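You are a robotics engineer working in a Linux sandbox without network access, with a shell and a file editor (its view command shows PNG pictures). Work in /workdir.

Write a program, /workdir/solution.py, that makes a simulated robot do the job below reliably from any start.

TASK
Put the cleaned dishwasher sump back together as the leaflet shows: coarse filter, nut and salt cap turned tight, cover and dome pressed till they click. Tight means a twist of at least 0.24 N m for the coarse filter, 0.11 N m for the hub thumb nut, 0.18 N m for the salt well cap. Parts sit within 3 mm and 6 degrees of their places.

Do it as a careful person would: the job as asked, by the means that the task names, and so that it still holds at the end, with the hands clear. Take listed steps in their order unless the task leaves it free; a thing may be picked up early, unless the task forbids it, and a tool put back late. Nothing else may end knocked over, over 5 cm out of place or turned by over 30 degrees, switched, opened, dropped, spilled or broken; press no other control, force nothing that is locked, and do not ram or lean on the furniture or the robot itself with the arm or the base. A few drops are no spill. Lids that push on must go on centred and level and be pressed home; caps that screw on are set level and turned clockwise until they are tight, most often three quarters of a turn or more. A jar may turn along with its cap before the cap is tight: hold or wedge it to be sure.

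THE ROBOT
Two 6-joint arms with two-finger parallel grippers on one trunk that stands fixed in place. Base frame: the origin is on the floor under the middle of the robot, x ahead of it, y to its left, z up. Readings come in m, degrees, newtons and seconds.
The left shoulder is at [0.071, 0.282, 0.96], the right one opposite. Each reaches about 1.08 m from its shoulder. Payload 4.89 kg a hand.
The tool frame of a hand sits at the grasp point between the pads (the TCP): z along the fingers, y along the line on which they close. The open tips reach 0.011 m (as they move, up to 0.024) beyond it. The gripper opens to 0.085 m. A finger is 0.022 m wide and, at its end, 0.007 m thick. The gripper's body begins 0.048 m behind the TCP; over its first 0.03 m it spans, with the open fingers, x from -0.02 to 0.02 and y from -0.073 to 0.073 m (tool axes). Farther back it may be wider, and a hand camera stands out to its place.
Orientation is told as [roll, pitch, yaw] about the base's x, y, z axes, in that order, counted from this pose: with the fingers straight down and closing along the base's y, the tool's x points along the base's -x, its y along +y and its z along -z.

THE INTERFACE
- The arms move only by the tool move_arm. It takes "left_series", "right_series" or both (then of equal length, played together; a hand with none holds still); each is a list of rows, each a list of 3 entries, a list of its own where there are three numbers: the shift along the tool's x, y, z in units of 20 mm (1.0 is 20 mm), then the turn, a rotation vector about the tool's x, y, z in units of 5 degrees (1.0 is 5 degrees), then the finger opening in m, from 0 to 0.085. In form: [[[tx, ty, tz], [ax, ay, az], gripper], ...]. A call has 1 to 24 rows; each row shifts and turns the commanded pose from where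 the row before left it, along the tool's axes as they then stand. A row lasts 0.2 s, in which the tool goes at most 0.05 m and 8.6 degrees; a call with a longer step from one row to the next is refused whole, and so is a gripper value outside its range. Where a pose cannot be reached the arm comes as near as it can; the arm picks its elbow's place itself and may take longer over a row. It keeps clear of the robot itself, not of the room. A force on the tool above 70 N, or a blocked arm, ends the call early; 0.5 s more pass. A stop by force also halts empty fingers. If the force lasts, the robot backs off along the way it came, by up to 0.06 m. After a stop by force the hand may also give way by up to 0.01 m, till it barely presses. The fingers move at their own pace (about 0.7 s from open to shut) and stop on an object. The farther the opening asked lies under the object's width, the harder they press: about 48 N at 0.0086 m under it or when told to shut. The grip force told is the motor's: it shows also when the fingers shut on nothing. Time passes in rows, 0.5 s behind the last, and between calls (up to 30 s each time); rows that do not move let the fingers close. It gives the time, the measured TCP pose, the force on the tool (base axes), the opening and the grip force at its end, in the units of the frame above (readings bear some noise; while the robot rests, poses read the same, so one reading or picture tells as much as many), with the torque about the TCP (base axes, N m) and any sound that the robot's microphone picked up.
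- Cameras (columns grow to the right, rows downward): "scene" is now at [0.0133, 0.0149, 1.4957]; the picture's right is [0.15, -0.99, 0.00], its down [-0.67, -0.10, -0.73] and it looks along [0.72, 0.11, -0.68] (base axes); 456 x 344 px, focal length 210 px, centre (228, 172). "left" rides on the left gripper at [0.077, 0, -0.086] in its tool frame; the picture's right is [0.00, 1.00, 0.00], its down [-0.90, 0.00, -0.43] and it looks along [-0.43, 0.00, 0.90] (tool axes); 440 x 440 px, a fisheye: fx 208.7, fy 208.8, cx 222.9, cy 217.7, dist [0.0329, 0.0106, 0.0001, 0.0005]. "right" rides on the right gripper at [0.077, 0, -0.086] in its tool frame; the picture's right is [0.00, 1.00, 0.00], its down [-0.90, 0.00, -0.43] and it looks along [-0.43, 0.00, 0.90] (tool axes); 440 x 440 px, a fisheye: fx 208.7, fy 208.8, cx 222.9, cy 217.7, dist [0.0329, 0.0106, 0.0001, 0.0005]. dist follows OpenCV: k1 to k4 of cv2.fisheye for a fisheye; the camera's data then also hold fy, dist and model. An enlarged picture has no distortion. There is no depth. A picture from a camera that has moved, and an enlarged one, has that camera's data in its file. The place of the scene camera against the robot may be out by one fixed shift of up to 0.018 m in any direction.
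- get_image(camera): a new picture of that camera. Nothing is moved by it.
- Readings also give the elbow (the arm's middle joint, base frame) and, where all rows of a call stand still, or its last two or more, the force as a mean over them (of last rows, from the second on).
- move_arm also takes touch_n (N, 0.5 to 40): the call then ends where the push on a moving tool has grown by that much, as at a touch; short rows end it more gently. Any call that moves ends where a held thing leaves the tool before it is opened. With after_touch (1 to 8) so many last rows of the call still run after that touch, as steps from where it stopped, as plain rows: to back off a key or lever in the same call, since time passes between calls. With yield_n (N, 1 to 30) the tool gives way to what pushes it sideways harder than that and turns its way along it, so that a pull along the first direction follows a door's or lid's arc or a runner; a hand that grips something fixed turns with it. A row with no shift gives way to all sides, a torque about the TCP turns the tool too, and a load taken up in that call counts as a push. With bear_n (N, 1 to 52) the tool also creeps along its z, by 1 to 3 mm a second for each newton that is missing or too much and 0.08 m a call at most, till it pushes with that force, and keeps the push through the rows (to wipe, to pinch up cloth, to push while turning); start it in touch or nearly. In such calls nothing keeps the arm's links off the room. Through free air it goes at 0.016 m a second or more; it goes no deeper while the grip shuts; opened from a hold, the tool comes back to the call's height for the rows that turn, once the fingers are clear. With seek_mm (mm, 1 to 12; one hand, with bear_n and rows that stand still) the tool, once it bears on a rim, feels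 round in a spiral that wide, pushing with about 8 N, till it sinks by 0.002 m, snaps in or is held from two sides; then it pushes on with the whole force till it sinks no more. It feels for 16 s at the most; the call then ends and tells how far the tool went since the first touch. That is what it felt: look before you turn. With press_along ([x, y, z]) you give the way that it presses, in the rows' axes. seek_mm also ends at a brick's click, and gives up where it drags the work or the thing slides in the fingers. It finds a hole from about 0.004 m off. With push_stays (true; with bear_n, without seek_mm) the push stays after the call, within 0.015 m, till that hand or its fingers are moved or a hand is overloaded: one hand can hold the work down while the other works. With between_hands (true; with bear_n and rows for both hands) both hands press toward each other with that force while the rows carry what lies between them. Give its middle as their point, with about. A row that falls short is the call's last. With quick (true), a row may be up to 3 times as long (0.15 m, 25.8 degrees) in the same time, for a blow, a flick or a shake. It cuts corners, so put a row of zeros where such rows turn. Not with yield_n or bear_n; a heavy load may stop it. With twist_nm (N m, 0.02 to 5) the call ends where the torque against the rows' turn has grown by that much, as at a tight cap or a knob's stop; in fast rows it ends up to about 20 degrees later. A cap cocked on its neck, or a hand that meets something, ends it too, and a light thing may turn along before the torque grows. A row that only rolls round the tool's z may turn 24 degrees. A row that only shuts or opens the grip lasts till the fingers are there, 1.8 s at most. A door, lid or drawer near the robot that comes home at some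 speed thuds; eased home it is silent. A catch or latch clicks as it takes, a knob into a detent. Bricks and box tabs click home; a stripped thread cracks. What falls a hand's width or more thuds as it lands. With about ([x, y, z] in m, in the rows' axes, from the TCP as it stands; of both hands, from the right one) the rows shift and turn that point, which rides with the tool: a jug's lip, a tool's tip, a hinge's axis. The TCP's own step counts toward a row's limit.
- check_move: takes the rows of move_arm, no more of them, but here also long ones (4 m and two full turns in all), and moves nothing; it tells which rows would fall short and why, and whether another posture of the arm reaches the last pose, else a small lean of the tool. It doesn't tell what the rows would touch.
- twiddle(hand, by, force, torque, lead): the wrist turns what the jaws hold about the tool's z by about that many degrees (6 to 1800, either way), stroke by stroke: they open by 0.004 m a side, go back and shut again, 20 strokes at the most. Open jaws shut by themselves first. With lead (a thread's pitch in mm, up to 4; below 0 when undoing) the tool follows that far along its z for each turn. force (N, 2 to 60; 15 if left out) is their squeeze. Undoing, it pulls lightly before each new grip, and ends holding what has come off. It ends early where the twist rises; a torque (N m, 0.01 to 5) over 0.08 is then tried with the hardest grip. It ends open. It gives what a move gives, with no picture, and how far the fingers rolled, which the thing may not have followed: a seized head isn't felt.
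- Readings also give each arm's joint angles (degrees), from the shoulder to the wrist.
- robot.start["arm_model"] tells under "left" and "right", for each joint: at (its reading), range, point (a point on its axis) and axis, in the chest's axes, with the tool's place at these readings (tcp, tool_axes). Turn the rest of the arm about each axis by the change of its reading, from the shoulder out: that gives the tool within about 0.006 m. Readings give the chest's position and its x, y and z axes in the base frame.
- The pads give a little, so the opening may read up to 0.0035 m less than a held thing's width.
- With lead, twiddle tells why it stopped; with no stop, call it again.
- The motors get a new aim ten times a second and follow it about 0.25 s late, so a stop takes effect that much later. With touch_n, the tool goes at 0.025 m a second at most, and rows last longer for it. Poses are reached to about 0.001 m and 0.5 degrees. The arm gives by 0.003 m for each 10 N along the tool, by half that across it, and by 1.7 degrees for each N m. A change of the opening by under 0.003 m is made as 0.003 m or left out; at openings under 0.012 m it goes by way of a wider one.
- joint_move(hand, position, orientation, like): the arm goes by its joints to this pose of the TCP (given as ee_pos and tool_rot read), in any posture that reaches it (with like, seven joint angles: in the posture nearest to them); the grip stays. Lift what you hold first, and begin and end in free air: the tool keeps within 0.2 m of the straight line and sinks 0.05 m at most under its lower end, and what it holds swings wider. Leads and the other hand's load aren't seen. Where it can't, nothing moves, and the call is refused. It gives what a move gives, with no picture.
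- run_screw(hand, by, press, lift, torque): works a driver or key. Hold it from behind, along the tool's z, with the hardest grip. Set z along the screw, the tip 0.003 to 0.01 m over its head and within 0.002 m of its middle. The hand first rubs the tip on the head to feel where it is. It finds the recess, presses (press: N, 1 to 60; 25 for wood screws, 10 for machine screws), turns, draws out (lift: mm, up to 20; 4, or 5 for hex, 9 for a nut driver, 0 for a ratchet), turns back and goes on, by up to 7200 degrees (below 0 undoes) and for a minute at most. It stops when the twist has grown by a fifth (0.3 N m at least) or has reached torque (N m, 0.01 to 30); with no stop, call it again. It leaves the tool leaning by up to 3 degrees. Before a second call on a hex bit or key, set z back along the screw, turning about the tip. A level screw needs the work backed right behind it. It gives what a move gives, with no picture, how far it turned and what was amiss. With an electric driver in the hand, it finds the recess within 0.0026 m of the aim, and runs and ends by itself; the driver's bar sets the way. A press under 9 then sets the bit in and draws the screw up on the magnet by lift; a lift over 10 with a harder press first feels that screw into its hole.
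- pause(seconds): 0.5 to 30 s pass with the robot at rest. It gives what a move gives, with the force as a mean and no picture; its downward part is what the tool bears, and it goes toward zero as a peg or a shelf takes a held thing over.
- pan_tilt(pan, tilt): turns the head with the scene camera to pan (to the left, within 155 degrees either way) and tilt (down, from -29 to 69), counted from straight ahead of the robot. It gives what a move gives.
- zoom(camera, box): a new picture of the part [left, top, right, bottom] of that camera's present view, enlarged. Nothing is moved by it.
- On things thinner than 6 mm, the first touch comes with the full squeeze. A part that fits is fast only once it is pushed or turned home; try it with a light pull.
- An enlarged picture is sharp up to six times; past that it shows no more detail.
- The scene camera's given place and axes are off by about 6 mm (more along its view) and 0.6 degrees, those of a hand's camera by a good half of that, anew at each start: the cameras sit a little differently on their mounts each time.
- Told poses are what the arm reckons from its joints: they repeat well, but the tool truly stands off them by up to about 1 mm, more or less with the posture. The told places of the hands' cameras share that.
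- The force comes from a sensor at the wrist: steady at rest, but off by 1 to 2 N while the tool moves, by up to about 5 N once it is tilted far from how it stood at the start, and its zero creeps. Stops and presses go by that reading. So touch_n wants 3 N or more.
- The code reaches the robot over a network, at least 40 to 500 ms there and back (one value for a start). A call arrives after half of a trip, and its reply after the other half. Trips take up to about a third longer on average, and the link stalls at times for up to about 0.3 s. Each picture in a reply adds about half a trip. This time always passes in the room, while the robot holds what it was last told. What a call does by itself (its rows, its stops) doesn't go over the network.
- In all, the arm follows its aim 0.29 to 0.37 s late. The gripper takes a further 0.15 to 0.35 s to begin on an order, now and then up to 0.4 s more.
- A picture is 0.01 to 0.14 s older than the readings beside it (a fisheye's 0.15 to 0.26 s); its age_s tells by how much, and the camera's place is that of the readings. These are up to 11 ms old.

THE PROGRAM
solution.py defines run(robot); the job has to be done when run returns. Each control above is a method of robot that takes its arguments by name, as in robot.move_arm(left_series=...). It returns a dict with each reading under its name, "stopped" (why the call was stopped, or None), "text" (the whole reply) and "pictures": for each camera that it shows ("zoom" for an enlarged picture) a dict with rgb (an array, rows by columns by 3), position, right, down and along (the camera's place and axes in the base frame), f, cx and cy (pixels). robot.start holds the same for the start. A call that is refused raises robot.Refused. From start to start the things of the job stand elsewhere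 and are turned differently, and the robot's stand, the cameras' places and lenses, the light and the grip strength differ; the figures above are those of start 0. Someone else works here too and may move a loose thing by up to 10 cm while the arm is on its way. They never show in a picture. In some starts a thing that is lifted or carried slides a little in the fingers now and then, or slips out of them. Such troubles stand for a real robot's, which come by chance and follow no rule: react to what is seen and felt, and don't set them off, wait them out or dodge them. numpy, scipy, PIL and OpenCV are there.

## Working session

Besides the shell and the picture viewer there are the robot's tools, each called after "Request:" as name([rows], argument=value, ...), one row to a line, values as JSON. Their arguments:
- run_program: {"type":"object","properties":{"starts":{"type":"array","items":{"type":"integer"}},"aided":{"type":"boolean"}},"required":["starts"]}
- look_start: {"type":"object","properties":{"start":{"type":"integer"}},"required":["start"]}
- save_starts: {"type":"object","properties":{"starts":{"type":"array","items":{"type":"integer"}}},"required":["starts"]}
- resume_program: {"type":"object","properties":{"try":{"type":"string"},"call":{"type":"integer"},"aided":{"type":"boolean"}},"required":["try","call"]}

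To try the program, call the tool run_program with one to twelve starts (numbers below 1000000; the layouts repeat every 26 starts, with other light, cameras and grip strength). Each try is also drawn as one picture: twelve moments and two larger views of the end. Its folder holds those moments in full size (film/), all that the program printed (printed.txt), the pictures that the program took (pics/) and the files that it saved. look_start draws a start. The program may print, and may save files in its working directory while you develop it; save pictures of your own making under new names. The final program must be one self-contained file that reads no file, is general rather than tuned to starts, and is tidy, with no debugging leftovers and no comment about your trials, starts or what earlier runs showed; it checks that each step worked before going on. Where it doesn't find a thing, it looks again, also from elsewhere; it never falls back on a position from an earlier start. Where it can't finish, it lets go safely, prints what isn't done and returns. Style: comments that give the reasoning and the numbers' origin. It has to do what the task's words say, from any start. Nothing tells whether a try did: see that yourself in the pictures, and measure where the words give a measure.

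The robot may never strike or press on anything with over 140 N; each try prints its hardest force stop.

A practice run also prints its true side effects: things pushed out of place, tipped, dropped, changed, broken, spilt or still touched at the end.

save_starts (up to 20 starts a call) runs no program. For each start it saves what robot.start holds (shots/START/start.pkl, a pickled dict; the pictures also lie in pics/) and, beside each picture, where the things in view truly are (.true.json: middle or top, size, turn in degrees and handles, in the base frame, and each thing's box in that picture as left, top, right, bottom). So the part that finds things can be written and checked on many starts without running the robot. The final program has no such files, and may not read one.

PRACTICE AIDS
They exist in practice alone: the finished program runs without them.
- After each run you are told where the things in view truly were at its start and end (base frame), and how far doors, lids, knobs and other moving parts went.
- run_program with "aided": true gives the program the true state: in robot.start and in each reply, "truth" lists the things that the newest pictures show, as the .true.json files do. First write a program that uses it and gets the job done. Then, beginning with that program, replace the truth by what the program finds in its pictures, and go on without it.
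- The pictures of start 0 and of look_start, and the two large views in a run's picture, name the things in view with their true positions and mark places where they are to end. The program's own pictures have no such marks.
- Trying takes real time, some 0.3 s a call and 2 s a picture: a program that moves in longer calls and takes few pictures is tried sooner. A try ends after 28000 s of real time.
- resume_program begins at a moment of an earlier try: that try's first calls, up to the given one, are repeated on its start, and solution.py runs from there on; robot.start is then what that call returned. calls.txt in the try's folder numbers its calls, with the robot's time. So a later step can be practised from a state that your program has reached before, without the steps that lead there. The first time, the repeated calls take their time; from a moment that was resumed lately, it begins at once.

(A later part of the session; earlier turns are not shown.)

Request:
run_program(starts=[0,4,5,7,8,9], aided=true)

```text
start 0: the program ran to its end; ended at 1887 s after 908 calls; force stops 0; side effects: su arm on the floor; picture: runs/025_start0/film.png
truly, at the start (base frame, m): sump pan middle [0.894, 0.091, 0.812], turned 86.0 degrees; check valve middle [0.696, 0.319, 0.759], turned -54.0 degrees; sump sieve middle [0.835, 0.395, 0.761], turned -90.0 degrees; fine filter middle [0.73, 0.4, 0.782], turned -90.0 degrees; bearing ring middle [0.693, -0.038, 0.753], turned -115.0 degrees; short spray arm middle [0.72, 0.13, 0.757], turned -90.0 degrees; float middle [0.905, -0.269, 0.757], turned 119.0 degrees; salt seal middle [0.746, -0.219, 0.753], turned 67.0 degrees; feed pipe middle [0.915, -0.13, 0.784], turned 93.0 degrees; pump cover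 middle [0.688, 0.462, 0.757], turned 83.0 degrees; coarse filter middle [0.963, 0.458, 0.773], turned -146.0 degrees; hub thumb nut middle [0.691, -0.112, 0.758], turned 20.0 degrees; float dome middle [0.87, -0.187, 0.763], turned 172.0 degrees; salt well cap middle [0.998, -0.129, 0.758], turned -128.0 degrees
truly, at the end (base frame, m): sump pan middle [0.895, 0.091, 0.812], turned 86.0 degrees; check valve middle [0.947, 0.002, 0.785], turned -81.0 degrees; sump sieve middle [0.951, 0.038, 0.815], turned 86.0 degrees; fine filter middle [0.952, 0.069, 0.79], turned -144.0 degrees; bearing ring middle [0.861, 0.093, 0.843], turned -105.0 degrees; short spray arm middle [0.267, 0.172, 0.008], turned 141.0 degrees; float middle [0.853, 0.194, 0.817], turned 164.0 degrees; salt seal middle [0.963, 0.182, 0.813], turned 68.0 degrees; feed pipe middle [0.812, -0.03, 0.844], turned 98.0 degrees; pump cover middle [0.948, 0.002, 0.793], turned -109.0 degrees; coarse filter middle [0.952, 0.069, 0.808], turned -84.0 degrees; hub thumb nut middle [0.691, -0.112, 0.758], turned 20.0 degrees; float dome middle [0.853, 0.194, 0.824], turned -170.0 degrees; salt well cap middle [0.963, 0.182, 0.826], turned -113.0 degrees; sump board middle [0.87, 0.13, 0.75], turned -90.0 degrees; sump leaflet middle [1.213, 0.039, 0.873], turned -95.0 degrees
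FAILED

start 4: the program ran to its end; ended at 1972 s after 920 calls; force stops 0; side effects: su nut is still touched; picture: runs/025_start4/film.png
truly, at the start (base frame, m): sump pan middle [0.847, 0.13, 0.812], turned -90.0 degrees; check valve middle [0.625, 0.426, 0.759], turned 84.0 degrees; sump sieve middle [0.785, 0.395, 0.761], turned -90.0 degrees; fine filter middle [0.649, 0.344, 0.782], turned 29.0 degrees; bearing ring middle [0.674, -0.035, 0.753], turned 55.0 degrees; short spray arm middle [0.67, 0.13, 0.757], turned -90.0 degrees; float middle [0.776, -0.175, 0.757], turned 141.0 degrees; salt seal middle [0.975, -0.094, 0.753], turned 58.0 degrees; feed pipe middle [0.674, -0.261, 0.784], turned 152.0 degrees; pump cover middle [0.896, 0.413, 0.757], turned 7.0 degrees; coarse filter middle [0.816, 0.525, 0.77], turned 61.0 degrees; hub thumb nut middle [0.717, -0.14, 0.758], turned 22.0 degrees; float dome middle [0.75, -0.073, 0.763], turned -138.0 degrees; salt well cap middle [0.865, -0.242, 0.758], turned 47.0 degrees
truly, at the end (base frame, m): sump pan middle [0.845, 0.129, 0.812], turned -90.0 degrees; check valve middle [0.786, 0.213, 0.785], turned 26.0 degrees; sump sieve middle [0.785, 0.178, 0.815], turned -90.0 degrees; fine filter middle [0.786, 0.147, 0.79], turned 1.0 degrees; bearing ring middle [0.877, 0.129, 0.843], turned 121.0 degrees; short spray arm middle [0.838, 0.081, 0.829], turned -109.0 degrees; float middle [0.892, 0.029, 0.817], turned 161.0 degrees; salt seal middle [0.962, -0.098, 0.753], turned 81.0 degrees; feed pipe middle [0.918, 0.255, 0.844], turned -172.0 degrees; pump cover middle [0.786, 0.214, 0.793], turned -53.0 degrees; coarse filter middle [0.786, 0.147, 0.808], turned -5.0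 degrees; hub thumb nut middle [0.878, 0.129, 0.903], turned 38.0 degrees; float dome middle [0.893, 0.029, 0.824], turned -87.0 degrees; salt well cap middle [0.783, 0.034, 0.826], turned 66.0 degrees; sump board middle [0.82, 0.129, 0.75], turned -90.0 degrees; sump leaflet middle [1.155, 0.187, 0.873], turned -93.0 degrees
FAILED salt seal
FAILED spray arm
FAILED

start 5: the program ran to its end; ended at 1923 s after 777 calls; force stops 0; side effects: su coarse is still touched; picture: runs/025_start5/film.png
truly, at the start (base frame, m): sump pan middle [0.894, 0.097, 0.812], turned -90.0 degrees; check valve middle [0.669, 0.343, 0.759], turned -120.0 degrees; sump sieve middle [0.899, 0.457, 0.761], turned 22.0 degrees; fine filter middle [0.73, 0.29, 0.782], turned 103.0 degrees; bearing ring middle [0.819, -0.149, 0.753], turned -170.0 degrees; short spray arm middle [0.696, 0.048, 0.757], turned 79.0 degrees; float middle [0.877, -0.284, 0.757], turned 121.0 degrees; salt seal middle [1.011, -0.127, 0.753], turned 129.0 degrees; feed pipe middle [0.897, -0.196, 0.784], turned -14.0 degrees; pump cover middle [0.747, 0.378, 0.757], turned 97.0 degrees; coarse filter middle [0.973, 0.309, 0.773], turned 170.0 degrees; hub thumb nut middle [0.803, -0.264, 0.758], turned 168.0 degrees; float dome middle [0.76, -0.185, 0.763], turned 168.0 degrees; salt well cap middle [0.995, -0.232, 0.758], turned 37.0 degrees
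truly, at the end (base frame, m): sump pan middle [0.894, 0.097, 0.812], turned -90.0 degrees; check valve middle [0.836, 0.182, 0.785], turned -171.0 degrees; sump sieve middle [0.869, 0.143, 0.821], turned -97.0 degrees; fine filter middle [0.731, 0.289, 0.782], turned 97.0 degrees; bearing ring middle [0.819, -0.149, 0.753], turned -170.0 degrees; short spray arm middle [0.696, 0.048, 0.757], turned 79.0 degrees; float middle [0.877, -0.284, 0.757], turned 121.0 degrees; feed pipe middle [0.897, -0.196, 0.784], turned -14.0 degrees; pump cover middle [0.835, 0.182, 0.793], turned 38.0 degrees; coarse filter middle [0.841, 0.12, 0.873], turned 87.0 degrees; hub thumb nut middle [0.803, -0.264, 0.758], turned 168.0 degrees; float dome middle [0.76, -0.185, 0.763], turned 168.0 degrees; salt well cap middle [0.995, -0.232, 0.758], turned 37.0 degrees; sump board middle [0.867, 0.097, 0.75], turned -90.0 degrees; sump leaflet middle [1.195, 0.128, 0.873], turned -87.0 degrees
FAILED sump sieve
FAILED fine filter
FAILED

start 7: the program ran to its end; ended at 639 s after 268 calls; force stops 0; side effects: none; picture: runs/025_start7/film.png
truly, at the start (base frame, m): sump pan middle [0.847, 0.03, 0.812], turned -90.0 degrees; check valve middle [0.748, 0.273, 0.759], turned 82.0 degrees; sump sieve middle [0.836, 0.366, 0.761], turned 4.0 degrees; fine filter middle [0.654, 0.413, 0.782], turned -135.0 degrees; bearing ring middle [0.828, -0.354, 0.753], turned -172.0 degrees; short spray arm middle [0.67, 0.03, 0.757], turned -90.0 degrees; float middle [0.723, -0.322, 0.757], turned -171.0 degrees; salt seal middle [0.833, -0.252, 0.753], turned 126.0 degrees; feed pipe middle [0.892, -0.329, 0.784], turned -27.0 degrees; pump cover middle [0.81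, 0.265, 0.757], turned 93.0 degrees; coarse filter middle [0.981, 0.232, 0.773], turned 27.0 degrees; hub thumb nut middle [0.695, -0.19, 0.758], turned 139.0 degrees; float dome middle [0.651, -0.311, 0.763], turned 79.0 degrees; salt well cap middle [0.942, -0.248, 0.758], turned 174.0 degrees; sump board middle [0.82, 0.03, 0.75], turned -90.0 degrees
truly, at the end (base frame, m): sump pan middle [0.848, 0.031, 0.812], turned -90.0 degrees; check valve middle [0.79, 0.116, 0.785], turned 74.0 degrees; sump sieve middle [0.789, 0.08, 0.815], turned -90.0 degrees; fine filter middle [0.789, 0.049, 0.79], turned -98.0 degrees; bearing ring middle [0.828, -0.354, 0.753], turned -172.0 degrees; short spray arm middle [0.67, 0.03, 0.757], turned -90.0 degrees; float middle [0.723, -0.322, 0.757], turned -171.0 degrees; salt seal middle [0.833, -0.252, 0.753], turned 126.0 degrees; feed pipe middle [0.923, 0.157, 0.844], turned 9.0 degrees; pump cover middle [0.81, 0.265, 0.757], turned 93.0 degrees; coarse filter middle [0.789, 0.049, 0.808], turned -125.0 degrees; hub thumb nut middle [0.695, -0.19, 0.758], turned 139.0 degrees; float dome middle [0.651, -0.311, 0.763], turned 79.0 degrees; salt well cap middle [0.942, -0.248, 0.758], turned 174.0 degrees
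FAILED pump cover
FAILED

start 8: the program ran to its end; ended at 1855 s after 966 calls; force stops 2, the hardest at 70 N; side effects: none; picture: runs/025_start8/film.png
truly, at the start (base frame, m): sump pan middle [0.847, 0.03, 0.812], turned -90.0 degrees; check valve middle [0.629, 0.274, 0.759], turned -93.0 degrees; sump sieve middle [0.744, 0.399, 0.761], turned 108.0 degrees; fine filter middle [0.906, 0.232, 0.782], turned 81.0 degrees; bearing ring middle [0.744, -0.338, 0.753], turned -156.0 degrees; short spray arm middle [0.678, 0.074, 0.757], turned 91.0 degrees; float middle [0.923, -0.164, 0.757], turned -175.0 degrees; salt seal middle [0.77, -0.21, 0.753], turned -90.0 degrees; feed pipe middle [0.965, -0.179, 0.784], turned 179.0 degrees; pump cover middle [0.638, 0.393, 0.757], turned -96.0 degrees; coarse filter middle [0.944, 0.347, 0.773], turned 173.0 degrees; hub thumb nut middle [0.665, -0.202, 0.758], turned 138.0 degrees; float dome middle [0.864, -0.34, 0.763], turned -17.0 degrees; salt well cap middle [0.952, -0.281, 0.758], turned -150.0 degrees
truly, at the end (base frame, m): sump pan middle [0.889, 0.025, 0.812], turned -93.0 degrees; check valve middle [0.835, 0.113, 0.785], turned -113.0 degrees; sump sieve middle [0.833, 0.078, 0.815], turned -93.0 degrees; fine filter middle [0.832, 0.046, 0.79], turned 56.0 degrees; bearing ring middle [0.922, 0.023, 0.843], turned -131.0 degrees; short spray arm middle [0.921, 0.023, 0.855], turned 86.0 degrees; salt seal middle [0.764, -0.212, 0.753], turned -107.0 degrees; feed pipe middle [0.954, 0.147, 0.851], turned -157.0 degrees; pump cover middle [0.835, 0.113, 0.793], turned -106.0 degrees; coarse filter middle [0.831, 0.046, 0.81], turned 51.0 degrees; hub thumb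 nut middle [0.922, 0.023, 0.879], turned 151.0 degrees; float dome middle [0.931, -0.077, 0.824], turned -4.0 degrees; salt well cap middle [0.822, -0.066, 0.826], turned -143.0 degrees; sump board middle [0.82, 0.029, 0.75], turned -90.0 degrees; sump leaflet middle [1.172, -0.028, 0.873], turned -82.0 degrees; circuit board middle [0.915, 0.03, 0.584], turned -90.0 degrees
FAILED coarse filter
FAILED salt seal
FAILED

start 9: the program ran to its end; ended at 539 s after 261 calls; force stops 0; side effects: none; picture: runs/025_start9/film.png
truly, at the start (base frame, m): sump pan middle [0.897, 0.13, 0.812], turned -90.0 degrees; check valve middle [0.906, 0.339, 0.759], turned -162.0 degrees; sump sieve middle [0.874, 0.498, 0.761], turned 40.0 degrees; fine filter middle [0.793, 0.367, 0.782], turned -172.0 degrees; bearing ring middle [0.691, -0.019, 0.753], turned -47.0 degrees; short spray arm middle [0.72, 0.13, 0.757], turned -90.0 degrees; float middle [0.679, -0.153, 0.757], turned 103.0 degrees; salt seal middle [0.814, -0.1, 0.753], turned -55.0 degrees; feed pipe middle [1.013, -0.087, 0.784], turned -29.0 degrees; pump cover middle [0.718, 0.503, 0.757], turned -118.0 degrees; coarse filter middle [0.708, 0.425, 0.773], turned -51.0 degrees; hub thumb nut middle [0.728, -0.102, 0.758], turned 73.0 degrees; float dome middle [0.982, -0.192, 0.763], turned -1.0 degrees; salt well cap middle [0.91, -0.222, 0.758], turned -14.0 degrees
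truly, at the end (base frame, m): sump pan middle [0.897, 0.13, 0.812], turned -90.0 degrees; check valve middle [0.839, 0.215, 0.785], turned -169.0 degrees; sump sieve middle [0.838, 0.18, 0.815], turned -90.0 degrees; fine filter middle [0.839, 0.148, 0.79], turned 159.0 degrees; bearing ring middle [0.691, -0.019, 0.753], turned -47.0 degrees; short spray arm middle [0.72, 0.13, 0.757], turned -90.0 degrees; float middle [0.679, -0.153, 0.757], turned 103.0 degrees; salt seal middle [0.814, -0.1, 0.753], turned -55.0 degrees; feed pipe middle [1.013, -0.087, 0.784], turned -29.0 degrees; pump cover middle [0.838, 0.215, 0.793], turned -171.0 degrees; coarse filter middle [0.702, 0.459, 0.774], turned 26.0 degrees; hub thumb nut middle [0.728, -0.102, 0.758], turned 73.0 degrees; float dome middle [0.982, -0.192, 0.763], turned -1.0 degrees; salt well cap middle [0.91, -0.222, 0.758], turned -14.0 degrees; sump board middle [0.87, 0.13, 0.75], turned -90.0 degrees
FAILED
```

```bash
cd /workdir && cat > tools/tr.py <<'E'
import sys,re
run=sys.argv[1]; a=sys.argv[2] if len(sys.argv)>2 else ''; n=int(sys.argv[3]) if len(sys.argv)>3 else 999; w=int(sys.argv[4]) if len(sys.argv)>4 else 150
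on=not a; k=0
for l in open(f'/workdir/runs/{run}/trace.txt'):
    if a and a in l: on=True
    if not on: continue
    l=re.sub(r' c\d+\]',']',l.rstrip()); l=re.sub(r'(\d\.\d)\d+(?=[ \]])(?![^\[]*,)',r'\1',l); l=re.sub(r' +',' ',l).replace('[ ','[').replace('truth-err','te').replace('np.float64','')
    print(l[:w]); k+=1
    if k>=n: break
E
for s in 0 4 5 7 8 9; do echo "--- $s"; grep -h "=====\|TROUBLE\|Error" runs/025_start$s/trace.txt | sed 's/ v[0-9]* c[0-9]*\]/]/; s/TROUBLE/!/; s/=====/=/' | cut -c1-90 | tr '\n' ';' | cut -c1-1900; echo; done
```

```text
--- 0
[47 110s] = check valve;[91 222s] = pump cover;[155 353s] = sump sieve;[199 427s] = fine filter;[239 502s] = coarse filter;[338 703s] = feed pipe;[377 774s] = salt seal;[420 861s] = float;[454 930s] = salt well cap;[463 956s] ! the salt well cap is no longer where it was;[632 1289s] = float dome;[680 1387s] = bearing ring;[723 1466s] = spray arm;[745 1505s] ! the spray arm is not to be made out in the fingers;[748 1510s] ! the spray arm is not to be made out in the fingers;[774 1560s] ! the spray arm is not to be made out in the fingers;[815 1629s] ! the spray arm has slipped out of the fingers;[908 1887s] ! the spray arm is not to be found;    if NT[0]>MAXT[0] or time.time()-T0>MAXT[1]: raise RuntimeError('dev abort');RuntimeError: dev abort;

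--- 4
[49 115s] = check valve;[82 206s] = pump cover;[130 296s] = sump sieve;[167 356s] = fine filter;[207 430s] = coarse filter;[265 558s] = feed pipe;[299 626s] = salt seal;[316 668s] ! the salt seal is not in the fingers;[331 706s] ! the salt seal is not in the fingers;[351 745s] ! the salt seal is not in the fingers;[367 784s] ! the salt seal is not in the fingers;[382 821s] ! the salt seal is not in the fingers;[384 828s] ! salt seal: the salt seal is not in the fingers;[384 828s] = float;[418 895s] = salt well cap;[512 1102s] = float dome;[555 1195s] = bearing ring;[594 1268s] = spray arm;[649 1360s] ! the spray arm is not to be made out in the fingers;[652 1364s] ! the spray arm is not to be made out in the fingers;[732 1542s] ! the spray arm is not to be made out in the fingers;[735 1546s] ! the spray arm is not to be made out in the fingers;[757 1587s] ! the left arm did not get through (stopped in row 5 (left hand): the held thi;[761 1592s] ! the spray arm has slipped out of the fingers;[862 1877s] ! the spray arm is not to be found;[862 1877s] ! spray arm: the spray arm is not to be found;[862 1877s] = hub thumb nut;[920 1972s] ! the hub thumb nut does not go into its seat;    if NT[0]>MAXT[0] or time.time()-T0>MAXT[1]: raise RuntimeError('dev abort');RuntimeError: dev abort;

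--- 5
[57 151s] = check valve;[90 247s] = pump cover;[137 344s] = sump sieve;[168 402s] ! the left arm did not get through (stopped in row 5 (left hand): the held thin;[217 574s] ! the sump sieve is no longer where it was;[245 650s] ! the fingers do not get round the sump sieve;[334 998s] ! the sump sieve is not to be found;[355 1062s] ! the sump sieve is no longer where it was;[355 1062s] ! sump sieve: the sump sieve is no longer where it was;[355 1062s] = fine filter;[402 1142s] ! the fine filter has slid too far in the fingers;[452 1230s] ! the fine filter has slid too far in the fingers;[520 1373s] ! the fine filter does not go into its seat;[563 1450s] ! the fine filter has slid too far in the fingers;[611 1535s] ! the fine filter has slid too far in the fingers;[623 1559s] ! fine filter: the fine filter has slid too far in the fingers;[623 1559s] = coarse filter;[714 1772s] ! the coarse filter does not go into its seat;[777 1923s] ! the coarse filter does not go into its seat;    if NT[0]>MAXT[0] or time.time()-T0>MAXT[1]: raise RuntimeError('dev abort');RuntimeError: dev abort;

--- 7
[51 125s] = check valve;[56 171s] ! the left arm did not get through (stopped in row 10 (left hand): the arm was b;[93 241s] = pump cover;[97 249s] ! no grasp brings the pump cover to its seat;[98 275s] ! the right camera gets no free view;[98 275s] ! the left camera gets no free view;[98 275s] ! the right camera gets no free view;[98 275s] ! the left camera gets no free view;[98 275s] ! the right camera gets no free view;[98 275s] ! the left camera gets no free view;[98 275s] ! the right camera gets no free view;[98 275s] ! the left camera gets no free view;[98 275s] ! pump cover: the left camera gets no free view;[98 275s] = sump sieve;[125 338s] = fine filter;[128 346s] ! the left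 arm did not get through (stopped in row 5 (left hand): the arm was b;[162 412s] = coarse filter;[232 558s] = feed pipe;[266 629s] = salt seal;[266 629s] ! the right camera gets no free view;[268 638s] ! the left camera gets no free view;[268 638s] ! the right camera gets no free view;    if NT[0]>MAXT[0] or time.time()-T0>MAXT[1]: raise RuntimeError('dev abort');RuntimeError: dev abort;

--- 8
[54 128s] = check valve;[99 238s] = pump cover;[147 330s] = sump sieve;[200 417s] = fine filter;[239 490s] = coarse filter;[323 660s] ! the coarse filter is not in the fingers;[343 697s] ! the coarse filter is not in the fingers;[354 723s] ! the coarse filter is no longer where it was;[354 723s] ! coarse filter: the coarse filter is no longer where it was;[354 723s] = feed pipe;[397 794s] = salt seal;[411 824s] ! the salt seal is not in the fingers;[424 851s] ! the salt seal is not in the fingers;[442 885s] ! the salt seal is not in the fingers;[457 916s] ! the salt seal is not in the fingers;[476 953s] ! the salt seal is not in the fingers;[478 959s] ! salt seal: the salt seal is not in the fingers;[478 959s] = float;[512 1019s] = salt well cap;[614 1222s] = float dome;[665 1316s] = bearing ring;[681 1348s] ! the bearing ring is not in the fingers;[713 1412s] = spray arm;[888 1714s] = hub thumb nut;[897 1740s] ! the hub thumb nut is no longer where it was;[966 1855s] ! the left arm did not get through (stopped in row 3 (left hand): the held thi;    if NT[0]>MAXT[0] or time.time()-T0>MAXT[1]: raise RuntimeError('dev abort');RuntimeError: dev abort;

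--- 9
[53 124s] = check valve;[61 171s] ! the check valve is no longer where it was;[88 222s] ! the check valve has slid too far in the fingers;[91 226s] ! the check valve has slid too far in the fingers;[129 297s] = pump cover;[177 381s] = sump sieve;[209 436s] = fine filter;[244 499s] = coarse filter;[260 538s] ! the coarse filter is not in the fingers;[261 540s] ! no free way for the left arm;[261 540s] ! no free way for the left arm;[261 540s] ! no free way for the left arm;[261 540s] ! the left camera gets no free view;[261 540s] ! no free way for the left arm;[261 540s] ! no free way for the left arm;[261 540s] ! no free way for the left arm;[261 540s] ! the right camera gets no free view;[261 540s] ! no free way for the left arm;[261 540s] ! no free way for the left arm;[261 540s] ! no free way for the left arm;    if NT[0]>MAXT[0] or time.time()-T0>MAXT[1]: raise RuntimeError('dev abort');RuntimeError: dev abort;
```

```bash
cd /workdir && for s in 0 4 5 7 8 9; do ls -l --time-style=full-iso runs/025_start$s/ | awk '{print $7,$9}' | cut -c1-8,19- | tr '\n' ' '; echo; done; head -3 runs/025_start0/calls.txt | cut -c1-200; ls runs/025_start0/pics | wc -l; du -sh runs; df -h /workdir | tail -1
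```

```text
  00:00:00 calls.txt 08:01:35 film 00:00:00 film.png 08:00:58 log.pkl 08:00:56 moves.txt 08:00:56 pics 08:00:58 printed.txt 07:17:42 solution.py 08:00:58 trace.txt 
  00:00:00 calls.txt 08:00:50 film 00:00:00 film.png 07:59:59 log.pkl 07:59:59 moves.txt 07:59:26 pics 07:59:59 printed.txt 07:17:41 solution.py 07:59:59 trace.txt 
  00:00:00 calls.txt 08:00:02 film 00:00:00 film.png 07:59:10 log.pkl 07:59:10 moves.txt 07:58:23 pics 07:59:10 printed.txt 07:17:56 solution.py 07:59:10 trace.txt 
  00:00:00 calls.txt 07:30:38 film 00:00:00 film.png 07:30:21 log.pkl 07:30:19 moves.txt 07:30:11 pics 07:30:21 printed.txt 07:17:42 solution.py 07:30:21 trace.txt 
  00:00:00 calls.txt 07:59:53 film 00:00:00 film.png 07:59:10 log.pkl 07:59:10 moves.txt 07:59:02 pics 07:59:10 printed.txt 07:17:56 solution.py 07:59:10 trace.txt 
  00:00:00 calls.txt 07:28:21 film 00:00:00 film.png 07:28:00 log.pkl 07:27:59 moves.txt 07:27:47 pics 07:28:00 printed.txt 07:17:42 solution.py 07:28:00 trace.txt 
1 2.1 s move_arm
2 2.2 s zoom
3 2.5 s zoom
434
2.1G	runs
/dev/vda        252G  3.6G   78G   5% /
```

```bash
cd /workdir && python3 tools/tr.py 025_start0 "===== check" 200 130
```

```text
[47 110s v22] ===== check valve
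[51 145s v24] inspect check valve True [696.3 318.5 749.5] yaw 6.9 tilt 0.0 te [0.3 -0.4 1.1] ttilt 0 [0.78, 0.78, 0.8, 0.7]
[51 145s v24] carry left 3.2 pitch 24 w11 c2.4 tipz 17.6 seat
[65 173s v25] picked, corrected by [0.0 -0.4 0.0] gap 0.0 24.0 [0.7]
[67 176s v26] pan True [906.8 89.1 749.2] yaw 86.2 tilt 0.0 [0.8, 0.8, 0.8, 0.8, 0.8]
[69 178s v27] in hand [-0.3 -0.6 -0.2] [0.0 0.1 -0.0] te [0.8 -0.4 0.4] ttilt 1 [0.7, 0.71, 0.79, 0.7]
[72 185s v27] lowered, short 5.8 F [0.2 -3. -1.5]
[74 187s v28] pan True [906.6 89.2 749.2] yaw 86.1 tilt 0.0 [0.8, 0.8, 0.81, 0.81, 0.8]
[76 188s v29] in hand [-0.1 -0.8 -0.0] [0.0 0.2 -0.0] te [0.5 -0.4 0.7] ttilt 0 [0.72, 0.71, 0.75, 0.7]
[82 199s v29] lowered, short 7.2 F [1.2 -4.4 1. ]
[84 208s v29] lowered, short -0.0 F [0.4 -2.9 0.8]
[91 222s v31] inspect check valve True [947.3 1.8 775.7 ] yaw -23.8 tilt 0.0 te [0.3 -0.1 1.3 ] ttilt 0 beside 0.9 above 0.4 deg 0
[91 222s v31] ===== pump cover
[95 232s v33] inspect pump cover True [689.0 461.7 749.6] yaw -142.4 tilt 0.0 te [1.0 -0.2 0.4] ttilt 0 [0.74, 0.73, 0.75, 0.74, 0
[95 232s v33] carry left 2.5 pitch 24 w39 c1.7 tipz 8.4 seat
[108 259s v34] picked, corrected by [-0.4 -0.7 0.1 ] gap 0.0 18.4 [0.7]
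[111 266s v35] pan True [906.4 91.2 749.2] yaw 85.7 tilt 0.0 [0.45, 0.44, 0.56, 0.55, 0.6]
[113 267s v36] in hand [1.0 0.2 -0.1] [0. -0.2 -0.0] te [-0.3 0.4 0.8] ttilt 0 [0.75, 0.78, 0.74, 0.7]
[119 278s v36] lowered, short 2.6 F [0. -2.7 1.1]
[126 289s v38] inspect pump cover True [947.6 2.2 787.1] yaw 138.2 tilt 0.2 te [0.5 0.2 0.9] ttilt 0 beside 0.8 above 2.4 deg 0.2 
[128 296s v39] pan True [906.8 89.2 749.2] yaw 86.2 tilt 0.0 [0.81, 0.6, 0.81, 0.8, 0.5]
[131 302s v39] lowered, short 2.0 F [0. -3.4 1.3]
[134 309s v39] pressed [[], ['heard: snap']]
[138 317s v41] inspect pump cover True [947.3 1.4 787.0] yaw 80.7 tilt 0.3 te [0.2 -0.5 1.8] ttilt 0 beside 0.9 above 2.3 deg 0.3 
[140 324s v42] pan True [906.6 89.2 749.2] yaw 86.2 tilt 0.0 [0.79, 0.8, 0.8, 0.8, 0.8]
[145 332s v42] lowered, short 1.1 F [0.6 -2.6 1. ]
[150 344s v42] pressed [[], ['heard: snap']]
[155 353s v44] inspect pump cover True [947.9 1.5 786.2] yaw 86.2 tilt 0.4 te [0.9 -0.4 1. ] ttilt 0 beside 0.4 above 1.5 deg 0.4 
[155 353s v44] ===== sump sieve
[159 363s v46] inspect sump sieve True [835.3 394.8 749.1] yaw -90.0 tilt 0.1 te [0.3 -0.0 0.2] ttilt 0 [0.76, 0.76, 0.76, 0.7]
[159 363s v46] carry left 3.4 pitch 24 w11 c1.5 tipz 16.1 seat
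[172 387s v47] picked, corrected by [0.2 -0.5 -0.1] gap 0.0 25.1 [0.8]
[175 396s v48] pan True [907.4 89.9 749.2] yaw 86.0 tilt 0.0 [0.46, 0.5, 0.52, 0.44, 0.5]
[177 397s v49] in hand [0.1 0.2 -0.7] [-0.1 -0.0 0.0] te [0.0 -0.0 0.0] ttilt 0 [0.74, 0.74, 0.74, 0.7]
[183 406s v49] lowered, short 3.8 F [0. -3.2 -1.2]
[185 407s v50] pan True [907.3 90.1 749.2] yaw 86.0 tilt 0.0 [0.25, 0.48, 0.53, 0.44, 0.4]
[187 409s v51] in hand [0.2 0.4 -0.5] [-0.3 0.0 -0.0] te [0.3 -0.5 0.3] ttilt 0 [0.71, 0.71, 0.72, 0.7]
[192 417s v51] lowered, short -0.1 F [0.2 -2.6 -0.5]
[199 427s v53] inspect sump sieve True [950.7 36.8 802.5] yaw 86.0 tilt 0.6 te [-0.1 -0.1 -0.3] ttilt 0 beside 0.1 above -0.7 deg 
[199 427s v53] ===== fine filter
[203 436s v55] inspect fine filter True [730.4 399.2 749.1 ] yaw 0.7 tilt 0.1 te [0.3 -0.7 0.2] ttilt 0 [0.75, 0.75, 0.75, 0.74, 0
[203 436s v55] carry left 2.8 pitch 16 w51 c2.0 tipz 61.8 seat
[217 463s v56] picked, corrected by [0.6 0.0 0.2] gap 0.0 18.9 [0.7]
[219 466s v57] pan False [907.3 90.1 749.2] yaw 86.0 tilt 0.0 [0.32, 0.22, 0.4, 0.38, 0.2]
[221 469s v58] pan True [906.7 89.1 749.2] yaw 86.2 tilt 0.0 [0.46, 0.44, 0.52, 0.51, 0.4]
[223 472s v59] pan True [906.1 89.1 749.2] yaw 85.8 tilt 0.0 [0.31, 0.23, 0.39, 0.25, 0.2]
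[225 473s v60] in hand [-0.1 -0.6 0.5] [0.0 -0.3 -0.0] te [-0.2 -1.0 0.6] ttilt 1 [0.7, 0.7, 0.71, 0.5]
[232 488s v60] lowered, short 0.3 F [-0.6 -2.4 1. ]
[239 502s v62] inspect fine filter True [951.6 67.1 757.3] yaw -34.1 tilt 0.1 te [-0.2 -0.7 0.4] ttilt 0 beside 0.5 above 0.1 deg 
[239 502s v62] ===== coarse filter
[243 513s v64] inspect coarse filter True [915.9 461.1 769.4] yaw 44.6 tilt 83.5 te [0.1 -0.0 -0.6] ttilt 83 [0.12, 0.64, 0.6, 0.3
[243 513s v64] carry left 3.7 pitch 83 w52 c3.3 tipz 54.4 [719.3 434.1 769.2 ] yaw 89.9 tilt 83.0
[252 539s v65] picked, corrected by [0.6 -0.2 0.9] gap 0.0 18.2 [0.6]
[255 543s v66] in hand [0.1 0.1 0.1] [-0.0 -0.0 0.1] te [1.3 -0.1 1.2] ttilt 83 [0.69, 0.69, 0.69, 0.5]
[261 554s v66] lowered, short 0.5 F [0. -0.1 0.6]
[268 566s v68] inspect coarse filter True [716.9 433.8 769.2] yaw 105.2 tilt 83.2 te [1.2 -0.5 -0.6] ttilt 83 [0.65, 0.4, 0.65, 0.
[268 566s v68] carry left 3.4 pitch 24 w52 c2.0 tipz 53.0 seat
[280 589s v69] picked, corrected by [0.0 0.7 -0.0] gap 0.0 18.8 [0.7]
[282 594s v70] pan True [906.1 89.4 749.2] yaw 86.0 tilt 0.0 [0.35, 0.41, 0.53, 0.33, 0.3]
[284 595s v71] in hand [-0.3 0. -0.2] [-0.4 -0.1 0.1] te [0.1 -0.4 0.2] ttilt 0 [0.72, 0.73, 0.7, 0.5]
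[290 608s v71] lowered, short 3.8 F [0.9 -3. 0.7]
[297 621s v73] inspect coarse filter True [952.4 68.4 776.7] yaw -19.0 tilt 0.2 te [0.3 -0.6 0.5] ttilt 0 beside 0.6 above 3.2 deg
[297 621s v73] stroke left pitch 24 w52 c1.7 tipz 49.8 ((300.0), 90.0)
[299 630s v74] pan True [906.9 89.9 749.2] yaw 86.3 tilt 0.0 [0.46, 0.69, 0.7, 0.63, 0.5]
[334 697s v74] screwed True
[338 703s v76] inspect coarse filter True [952.4 68.6 773.5 ] yaw 90.0 tilt 0.4 te [0.3 -0.5 0.3] ttilt 0 beside 0.5 above 0.0 deg
[338 703s v76] ===== feed pipe
[342 712s v78] inspect feed pipe True [915.5 -130.5 749.5] yaw -9.4 tilt 0.1 te [0.5 -0.5 0.6] ttilt 0 [0.75, 0.75, 0.76, 0.7]
[342 712s v78] carry right 1.2 pitch 8 w24 c1.0 tipz 60.3 seat
[356 744s v79] picked, corrected by [0.1 0.8 -0.1] gap 0.0 18.5 [0.8]
[358 746s v80] pan False [906.9 89.9 749.2] yaw 86.3 tilt 0.0 [0.33, 0.37, 0.41, 0.28, 0.3]
[360 748s v81] pan True [906.6 90.0 749.2] yaw 86.2 tilt 0.0 [0.49, 0.44, 0.63, 0.52, 0.4]
[362 751s v82] pan True [906.7 89.7 749.2] yaw 86.3 tilt 0.0 [0.33, 0.38, 0.41, 0.33, 0.2]
[364 752s v83] in hand [-0.9 -0.7 0.6] [0.6 -0.5 -0.0] te [0.7 0.6 0.4] ttilt 1 [0.76, 0.78, 0.79, 0.6]
[370 763s v83] lowered, short -0.2 F [0.3 -0.4 1.6]
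[377 774s v85] inspect feed pipe True [812.1 -30.5 808.9] yaw -0.4 tilt 0.1 te [1.1 0.5 0.0] ttilt 0 beside 0.7 above -0.3 deg 0.1
[377 774s v85] ===== salt seal
[381 783s v87] inspect salt seal True [747.1 -218.6 749.1] yaw -11.6 tilt 0.1 te [1.1 0.4 0.1] ttilt 0 [0.81, 0.81, 0.81, 0.8]
[381 783s v87] carry left 4.8 pitch 8 w6 c3.0 tipz 4.7 seat
[392 810s v88] picked, corrected by [-0.5 -1.7 0.2] gap 0.0 44.1 [0.8]
[394 814s v89] pan True [906.6 88.9 749.2] yaw 86.3 tilt 0.0 [0.47, 0.45, 0.53, 0.47, 0.4]
[396 816s v90] in hand [10.3 -1.1 0.1] [-3.3 8.1 -0.3] te [0.8 -0.8 0.2] ttilt 9 [0.35, 0.36, 0.83, 0.7]
[402 825s v90] lowered, short 16.0 F [0.9 -3. 0.4]
[409 837s v92] inspect salt seal True [963.3 179.6 820.2] yaw 56.4 tilt 7.8 te [1.5 -1.8 -3.7] ttilt 1 beside 0.8 above 10.9 deg 7
[409 837s v92] push down
[411 845s v93] pan True [906.2 89.0 749.2] yaw 86.3 tilt 0.0 [0.37, 0.38, 0.54, 0.3, 0.3]
[420 861s v95] inspect salt seal True [963.5 181.1 811.2] yaw -5.3 tilt 2.4 te [1.5 -1. -11.7] ttilt 1 beside 1.1 above 2.0 deg 2.
[420 861s v95] ===== float
[424 870s v97] inspect float True [904.7 -269.3 749.5] yaw 11.3 tilt 0.0 te [-0.2 -0.3 0.4] ttilt 0 [0.84, 0.83, 0.83, 0.8]
[424 870s v97] carry right 3.4 pitch 24 w30 c2.3 tipz 12.3 seat
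[440 904s v98] picked, corrected by [1.2 0.8 -0.0] gap 0.0 18.7 [0.8]
[442 908s v99] pan True [906.7 90.4 749.2] yaw 86.2 tilt 0.0 [0.47, 0.56, 0.69, 0.47, 0.4]
[444 909s v100] in hand [-0.1 -0.2 0.1] [0.0 0.1 -0.0] te [0.5 1.1 0.2] ttilt 1 [0.86, 0.86, 0.86, 0.5]
[447 917s v100] lowered, short 0.2 F [-0.3 0. 0.9]
[454 930s v102] inspect float True [853.4 193.7 809.5 ] yaw 47.0 tilt 0.4 te [1.4 -0.3 0.3] ttilt 0 beside 0.6 above 0.2 deg 0.4 [
[454 930s v102] ===== salt well cap
[459 942s v104] inspect salt well cap True [998.8 -128.7 749.1] yaw -2.8 tilt 0.0 te [0.8 0.2 0.6] ttilt 0 [0.71, 0.71, 0.73, 0.72
[459 942s v104] carry right 1.9 pitch 24 w58 c1.5 tipz 10.1 [718.7 -211.3 749.2] yaw 0.0 tilt 0.0
[463 956s v105] TROUBLE the salt well cap is no longer where it was
[468 967s v107] inspect salt well cap False [998.8 -128.7 749.1] yaw -2.8 tilt 0.0 te [61.8 24.2 0.6] ttilt 0 [0.02, 0.02, 0.01, 0
[476 981s v111] inspect salt well cap True [937.6 -153.3 749.2] yaw 4.2 tilt 0.0 te [0.6 -0.3 0.7] ttilt 0 [0.77, 0.77, 0.77, 0.7]
[476 981s v111] carry right 1.0 pitch 8 w58 c1.0 tipz 8.3 [718.7 -211.3 749.2] yaw 0.0 tilt 0.0
[491 1012s v112] picked, corrected by [-0.4 0.6 -0.1] gap 0.0 18.4 [0.7]
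[494 1016s v113] in hand [-0.8 0.2 -0.3] [-0.0 -0.4 0.0] te [1.4 0.7 0.2] ttilt 0 [0.71, 0.71, 0.72, 0.5]
[499 1026s v113] lowered, short -0.6 F [-0.2 -0.8 1.3]
[506 1038s v115] inspect salt well cap True [718.9 -211.2 749.4] yaw 0.2 tilt 0.0 te [0.9 0.7 0.9] ttilt 0 [0.79, 0.78, 0.79, 0.7]
[506 1038s v115] carry left 1.5 pitch 16 w58 c1.2 tipz 9.0 seat
[519 1068s v116] picked, corrected by [-0.7 -1.2 0.1 ] gap 0.0 18.4 [0.7]
[521 1073s v117] pan False [906.7 90.4 749.2] yaw 86.2 tilt 0.0 [0.29, 0.26, 0.35, 0.29, 0.2]
[523 1076s v118] pan True [905.6 90.1 749.2] yaw 86.2 tilt 0.0 [0.54, 0.46, 0.58, 0.53, 0.4]
[525 1078s v119] pan True [906.5 89.1 749.2] yaw 86.3 tilt 0.0 [0.29, 0.34, 0.37, 0.28, 0.2]
[527 1080s v120] in hand [0.3 -0.5 0.1] [0.1 -0.4 -0.0] te [0.3 0.0 0.5] ttilt 0 [0.72, 0.72, 0.73, 0.3]
[533 1088s v120] lowered, short 14.6 F [1. -2.7 0.8]
[535 1089s v121] pan False [906.5 89.1 749.2] yaw 86.3 tilt 0.0 [0.29, 0.23, 0.37, 0.29, 0.2]
[537 1092s v122] pan True [905.6 89.8 749.2] yaw 86.2 tilt 0.0 [0.53, 0.53, 0.6, 0.52, 0.5]
[539 1095s v123] pan True [906.6 88.8 749.2] yaw 86.3 tilt 0.0 [0.31, 0.34, 0.39, 0.31, 0.3]
[541 1096s v124] in hand [0.3 -0.8 0.2] [0.2 -0.4 -0.1] te [0.7 -1.1 0.9 ] ttilt 0 [0.72, 0.72, 0.72, 0.5]
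[547 1104s v124] lowered, short 14.3 F [1. -2.1 -0.4]
[549 1112s v124] lowered, short 5.9 F [1.4 -2. 0.1]
[556 1124s v126] inspect salt well cap True [963.2 180.8 823.2] yaw 0.6 tilt 0.8 te [1.1 -0.1 0.7] ttilt 0 beside 0.5 above 5.9 de
[556 1124s v126] stroke left pitch 16 w58 c1.2 tipz 9.0 ((315.0), 105.0)
[558 1130s v127] pan True [907.1 89.8 749.2] yaw 86.5 tilt 0.0 [0.44, 0.5, 0.5, 0.42, 0.4]
[628 1283s v127] screwed True
[632 1289s v129] inspect salt well cap True [963.3 180.9 816.5] yaw 78.8 tilt 1.2 te [1.2 -0.9 0.0] ttilt 0 beside 0.7 above -0.7 
[632 1289s v129] ===== float dome
[636 1299s v131] inspect float dome True [870.6 -187.7 749.2] yaw -7.5 tilt 0.1 te [0.6 -0.6 0.9] ttilt 0 [0.72, 0.72, 0.72, 0.55,
[636 1299s v131] carry left 2.6 pitch 32 w45 c2.0 tipz 20.9 seat
[648 1327s v132] picked, corrected by [-0.2 -0.2 0.0] gap 0.0 17.7 [0.7]
[650 1331s v133] pan True [906.9 89.2 749.2] yaw 86.1 tilt 0.0 [0.56, 0.5, 0.62, 0.41, 0.5]
[652 1332s v134] in hand [-0.2 -0.3 0.3] [0.0 -0.1 -0.1 ] te [1.0 -0.2 0.9 ] ttilt 0 [0.64, 0.64, 0.63, 0.6]
[655 1340s v134] lowered, short 1.3 F [2.2 -4.7 1.9]
[662 1352s v136] inspect float dome True [853.9 193.5 810.5] yaw 72.6 tilt 0.5 te [0.7 -0.4 0.1] ttilt 0 beside 0.4 above 1.2 deg 
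[664 1360s v137] pan False [906.9 89.2 749.2] yaw 86.1 tilt 0.0 [0.28, 0.29, 0.43, 0.23, 0.2]
[666 1362s v138] pan True [906. 89.7 749.2] yaw 86.2 tilt 0.0 [0.57, 0.59, 0.64, 0.55, 0.5]
[668 1365s v139] pan True [906.3 89.7 749.2] yaw 86.1 tilt 0.0 [0.29, 0.28, 0.42, 0.26, 0.2]
[673 1374s v139] lowered, short 0.6 F [1. -1.7 0.2]
[676 1381s v139] pressed [[], ['heard: snap', 'heard: snap']]
[680 1387s v141] inspect float dome True [853.7 192.9 808.9] yaw 85.5 tilt 0.4 te [0.6 -1.0 -0.4] ttilt 0 beside 0.9 above -0.3 de
[680 1387s v141] ===== bearing ring
[684 1398s v143] inspect bearing ring True [693.6 -39.0 749.6] yaw 16.4 tilt 0.0 te [0.6 -1.0 0.7] ttilt 0 [0.84, 0.83, 0.84, 0.8]
[684 1398s v143] carry left 2.0 pitch 0 w32 c1.8 tipz 3.1 seat
[696 1423s v144] picked, corrected by [-0.3 0.0 -0.0] gap 0.0 18.6 [0.8]
[698 1426s v145] pan True [908.2 88.6 749.2] yaw 86.1 tilt 0.0 [0.46, 0.39, 0.44, 0.4, 0.3]
[700 1428s v146] in hand [-0.1 -0.7 0.5] [0.0 0.2 0. ] te [0.0 -0.3 1.3] ttilt 0 [0.81, 0.81, 0.8, 0.8]
[706 1437s v146] lowered, short 30.0 F [0.6 -1. 0.6]
[708 1438s v147] pan True [908.3 88.4 749.2] yaw 86.2 tilt 0.0 [0.35, 0.32, 0.49, 0.45, 0.3]
[710 1440s v148] in hand [0.2 -0.9 2.1] [0.5 14.8 -2.0] te [1.8 -0.8 -1.5] ttilt 15 [0.25, 0.83, 0.85, 0.8]
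[716 1453s v148] lowered, short -0.9 F [0.3 -2.9 0.8]
[723 1466s v150] inspect bearing ring True [861.7 91.9 838.8] yaw -18.8 tilt 0.8 te [0.8 -0.9 -0.1 ] ttilt 0 beside 1.7 above -0.5
[723 1466s v150] ===== spray arm
[727 1474s v152] inspect spray arm True [720.3 129.4 750.2] yaw 89.9 tilt 0.1 te [0.3 -0.5 0.7] ttilt 0 [0.36, 0.36, 0.72, 0.72, 0
[727 1474s v152] carry left 1.3 pitch 0 w40 c0.9 tipz 5.0 seat
[741 1501s v153] picked, corrected by [0.2 -0.9 -0.1] gap 0.0 18.3 [0.7]
[743 1504s v154] pan True [904.9 88.1 749.2] yaw 86.2 tilt 0.0 [0.37, 0.36, 0.39, 0.45, 0.4]
[745 1505s v155] TROUBLE the spray arm is not to be made out in the fingers
[748 1510s v156] TROUBLE the spray arm is not to be made out in the fingers
[756 1530s v158] inspect spray arm True [720.5 127.4 749.3] yaw 97.7 tilt 0.0 te [0.5 -1.5 -0.1] ttilt 0 [0.69, 0.69, 0.58, 0.37, 
[756 1530s v158] carry left 1.3 pitch 8 w40 c1.0 tipz 5.3 seat
[770 1556s v159] picked, corrected by [0.7 -0.3 0.1 ] gap 0.0 18.3 [0.6]
[772 1558s v160] pan True [905.0 88.3 749.2] yaw 86.2 tilt 0.0 [0.43, 0.46, 0.51, 0.46, 0.4]
[774 1560s v161] TROUBLE the spray arm is not to be made out in the fingers
[777 1564s v162] in hand [0.0 -0.2 -0.4] [-0.0 -0.2 0.5] te [1.0 -0.6 0.4 ] ttilt 1 [0.35, 0.35, 0.35, 0.3]
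[783 1575s v162] lowered, short 0.6 F [0. -1.1 0.6]
[790 1588s v164] inspect spray arm True [721.8 125.3 750.1] yaw 108.3 tilt 5.8 te [0.3 -1.1 0.6] ttilt 0 [0.64, 0.61, 0.64, 0.61, 
[790 1588s v164] carry left 1.2 pitch 0 w40 c0.9 tipz 5.0 seat
[804 1615s v165] picked, corrected by [0.7 -0.8 -0.2] gap 0.0 17.4 [0.6]
[806 1618s v166] pan True [905.0 88.3 749.2] yaw 86.2 tilt 0.0 [0.32, 0.31, 0.45, 0.36, 0.3]
[808 1619s v167] in hand [14.8 1.1 -0.8] [-0.1 62.7 -2.3] te [3.1 -4.1 -3.2] ttilt 65 [0.14, 0.14, 0.36, 0.4]
[813 1628s v167] lowered, short 47.9 F [-4.8 -6.8 9.7]
[815 1629s v168] pan True [908.1 86.8 749.2] yaw 86.1 tilt 0.0 [0.47, 0.46, 0.46, 0.35, 0.3]
[815 1629s v168] TROUBLE the spray arm has slipped out of the fingers
[820 1639s v170] inspect spray arm False [857.4 86.7 894.2] yaw -94.6 tilt 1.8 te [590.5 -85.0 893.7] ttilt 0 beside 6.4 above 46.
[828 1656s v174] inspect spray arm False [987.3 100.2 812.3] yaw 75.5 tilt 6.4 te [719.5 -71.5 811.8] ttilt 0 beside 123.8 above -
[832 1667s v176] inspect spray arm False [989.9 94.4 808.6] yaw 74.3 tilt 7.5 te [722.9 -76.5 808.0] ttilt 0 beside 126.8 above -3
[848 1706s v184] inspect spray arm False [979.4 98.0 812.0] yaw 71.2 tilt 3.7 te [712.8 -74.1 811.5 ] ttilt 0 beside 116.9 above -
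[852 1714s v186] inspect spray arm False [980.6 36.5 818.8] yaw 101.2 tilt 4.0 te [713.5 -135.9 818.3] ttilt 0 beside 129.1 above 
[856 1737s v188] inspect spray arm False [982.6 99.4 814.1] yaw 75.6 tilt 8.2 te [715.4 -73.5 813.6] ttilt 0 beside 119.5 above -3
[860 1748s v190] inspect spray arm False [642.2 340.6 736.9] yaw 96.4 tilt 6.0 te [375.9 168.3 736.4] ttilt 0 [0.22, 0.22, 0.2, 0.
[876 1784s v198] inspect spray arm False [1136.1 78. 743.9] yaw 81.4 tilt 2.8 te [869.3 -93.7 743.4] ttilt 0 [0.28, 0.29, 0.25, 0.
[880 1811s v200] inspect spray arm False [644.5 509.8 743.0] yaw 92.3 tilt 6.2 te [378.2 338.0 742.4] ttilt 0 [0.23, 0.21, 0.2, 0.
[896 1847s v208] inspect spray arm False [1112.9 -12.7 737.3] yaw 83.0 tilt 10.2 te [847.2 -184.6 736.7] ttilt 0 [0.29, 0.32, 0.32
[900 1855s v210] inspect spray arm False [1122.6 -14.7 740.2] yaw 78.0 tilt 0.0 te [855.6 -186.7 739.7] ttilt 0 [0.27, 0.28, 0.27,
[904 1880s v212] inspect spray arm False [1125.1 148.2 736.6] yaw 90.2 tilt 21.3 te [860.7 -24.3 735.6] ttilt 0 [0.17, 0.27, 0.26,
[908 1887s v214] inspect spray arm False [1112.4 -15.1 739.5 ] yaw 96.3 tilt 17.5 te [847.6 -187.6 738.6] ttilt 0 [0.31, 0.31, 0.2
[908 1887s v214] TROUBLE the spray arm is not to be found
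[908 1887s v214] Traceback (most recent call last):
 File "solution.py", line 2037, in run
 try: job.install(p)
 ~~~~~~~~~~~^^^
 File "solution.py", line 1994, in g
 try: r=f(self,*a,**k)
 ~^^^^^^^^^^^^^
 File "solution.py", line 1671, in install
 self.scene.locate(part)
 ~~~~~~~~~~~~~~~~~^^^^^^
 File "solution.py", line 1475, in locate
 raise Trouble(f"the {part.name} is not to be found")
 ~~~~~~~^^^^^^^^^^^^^^^^^^^^^^^^^^^^^^^^^^^^^^^
 File "solution.py", line 1986, in _tr
 if NT[0]>MAXT[0] or time.time()-T0>MAXT[1]: raise RuntimeError('dev abort')
```

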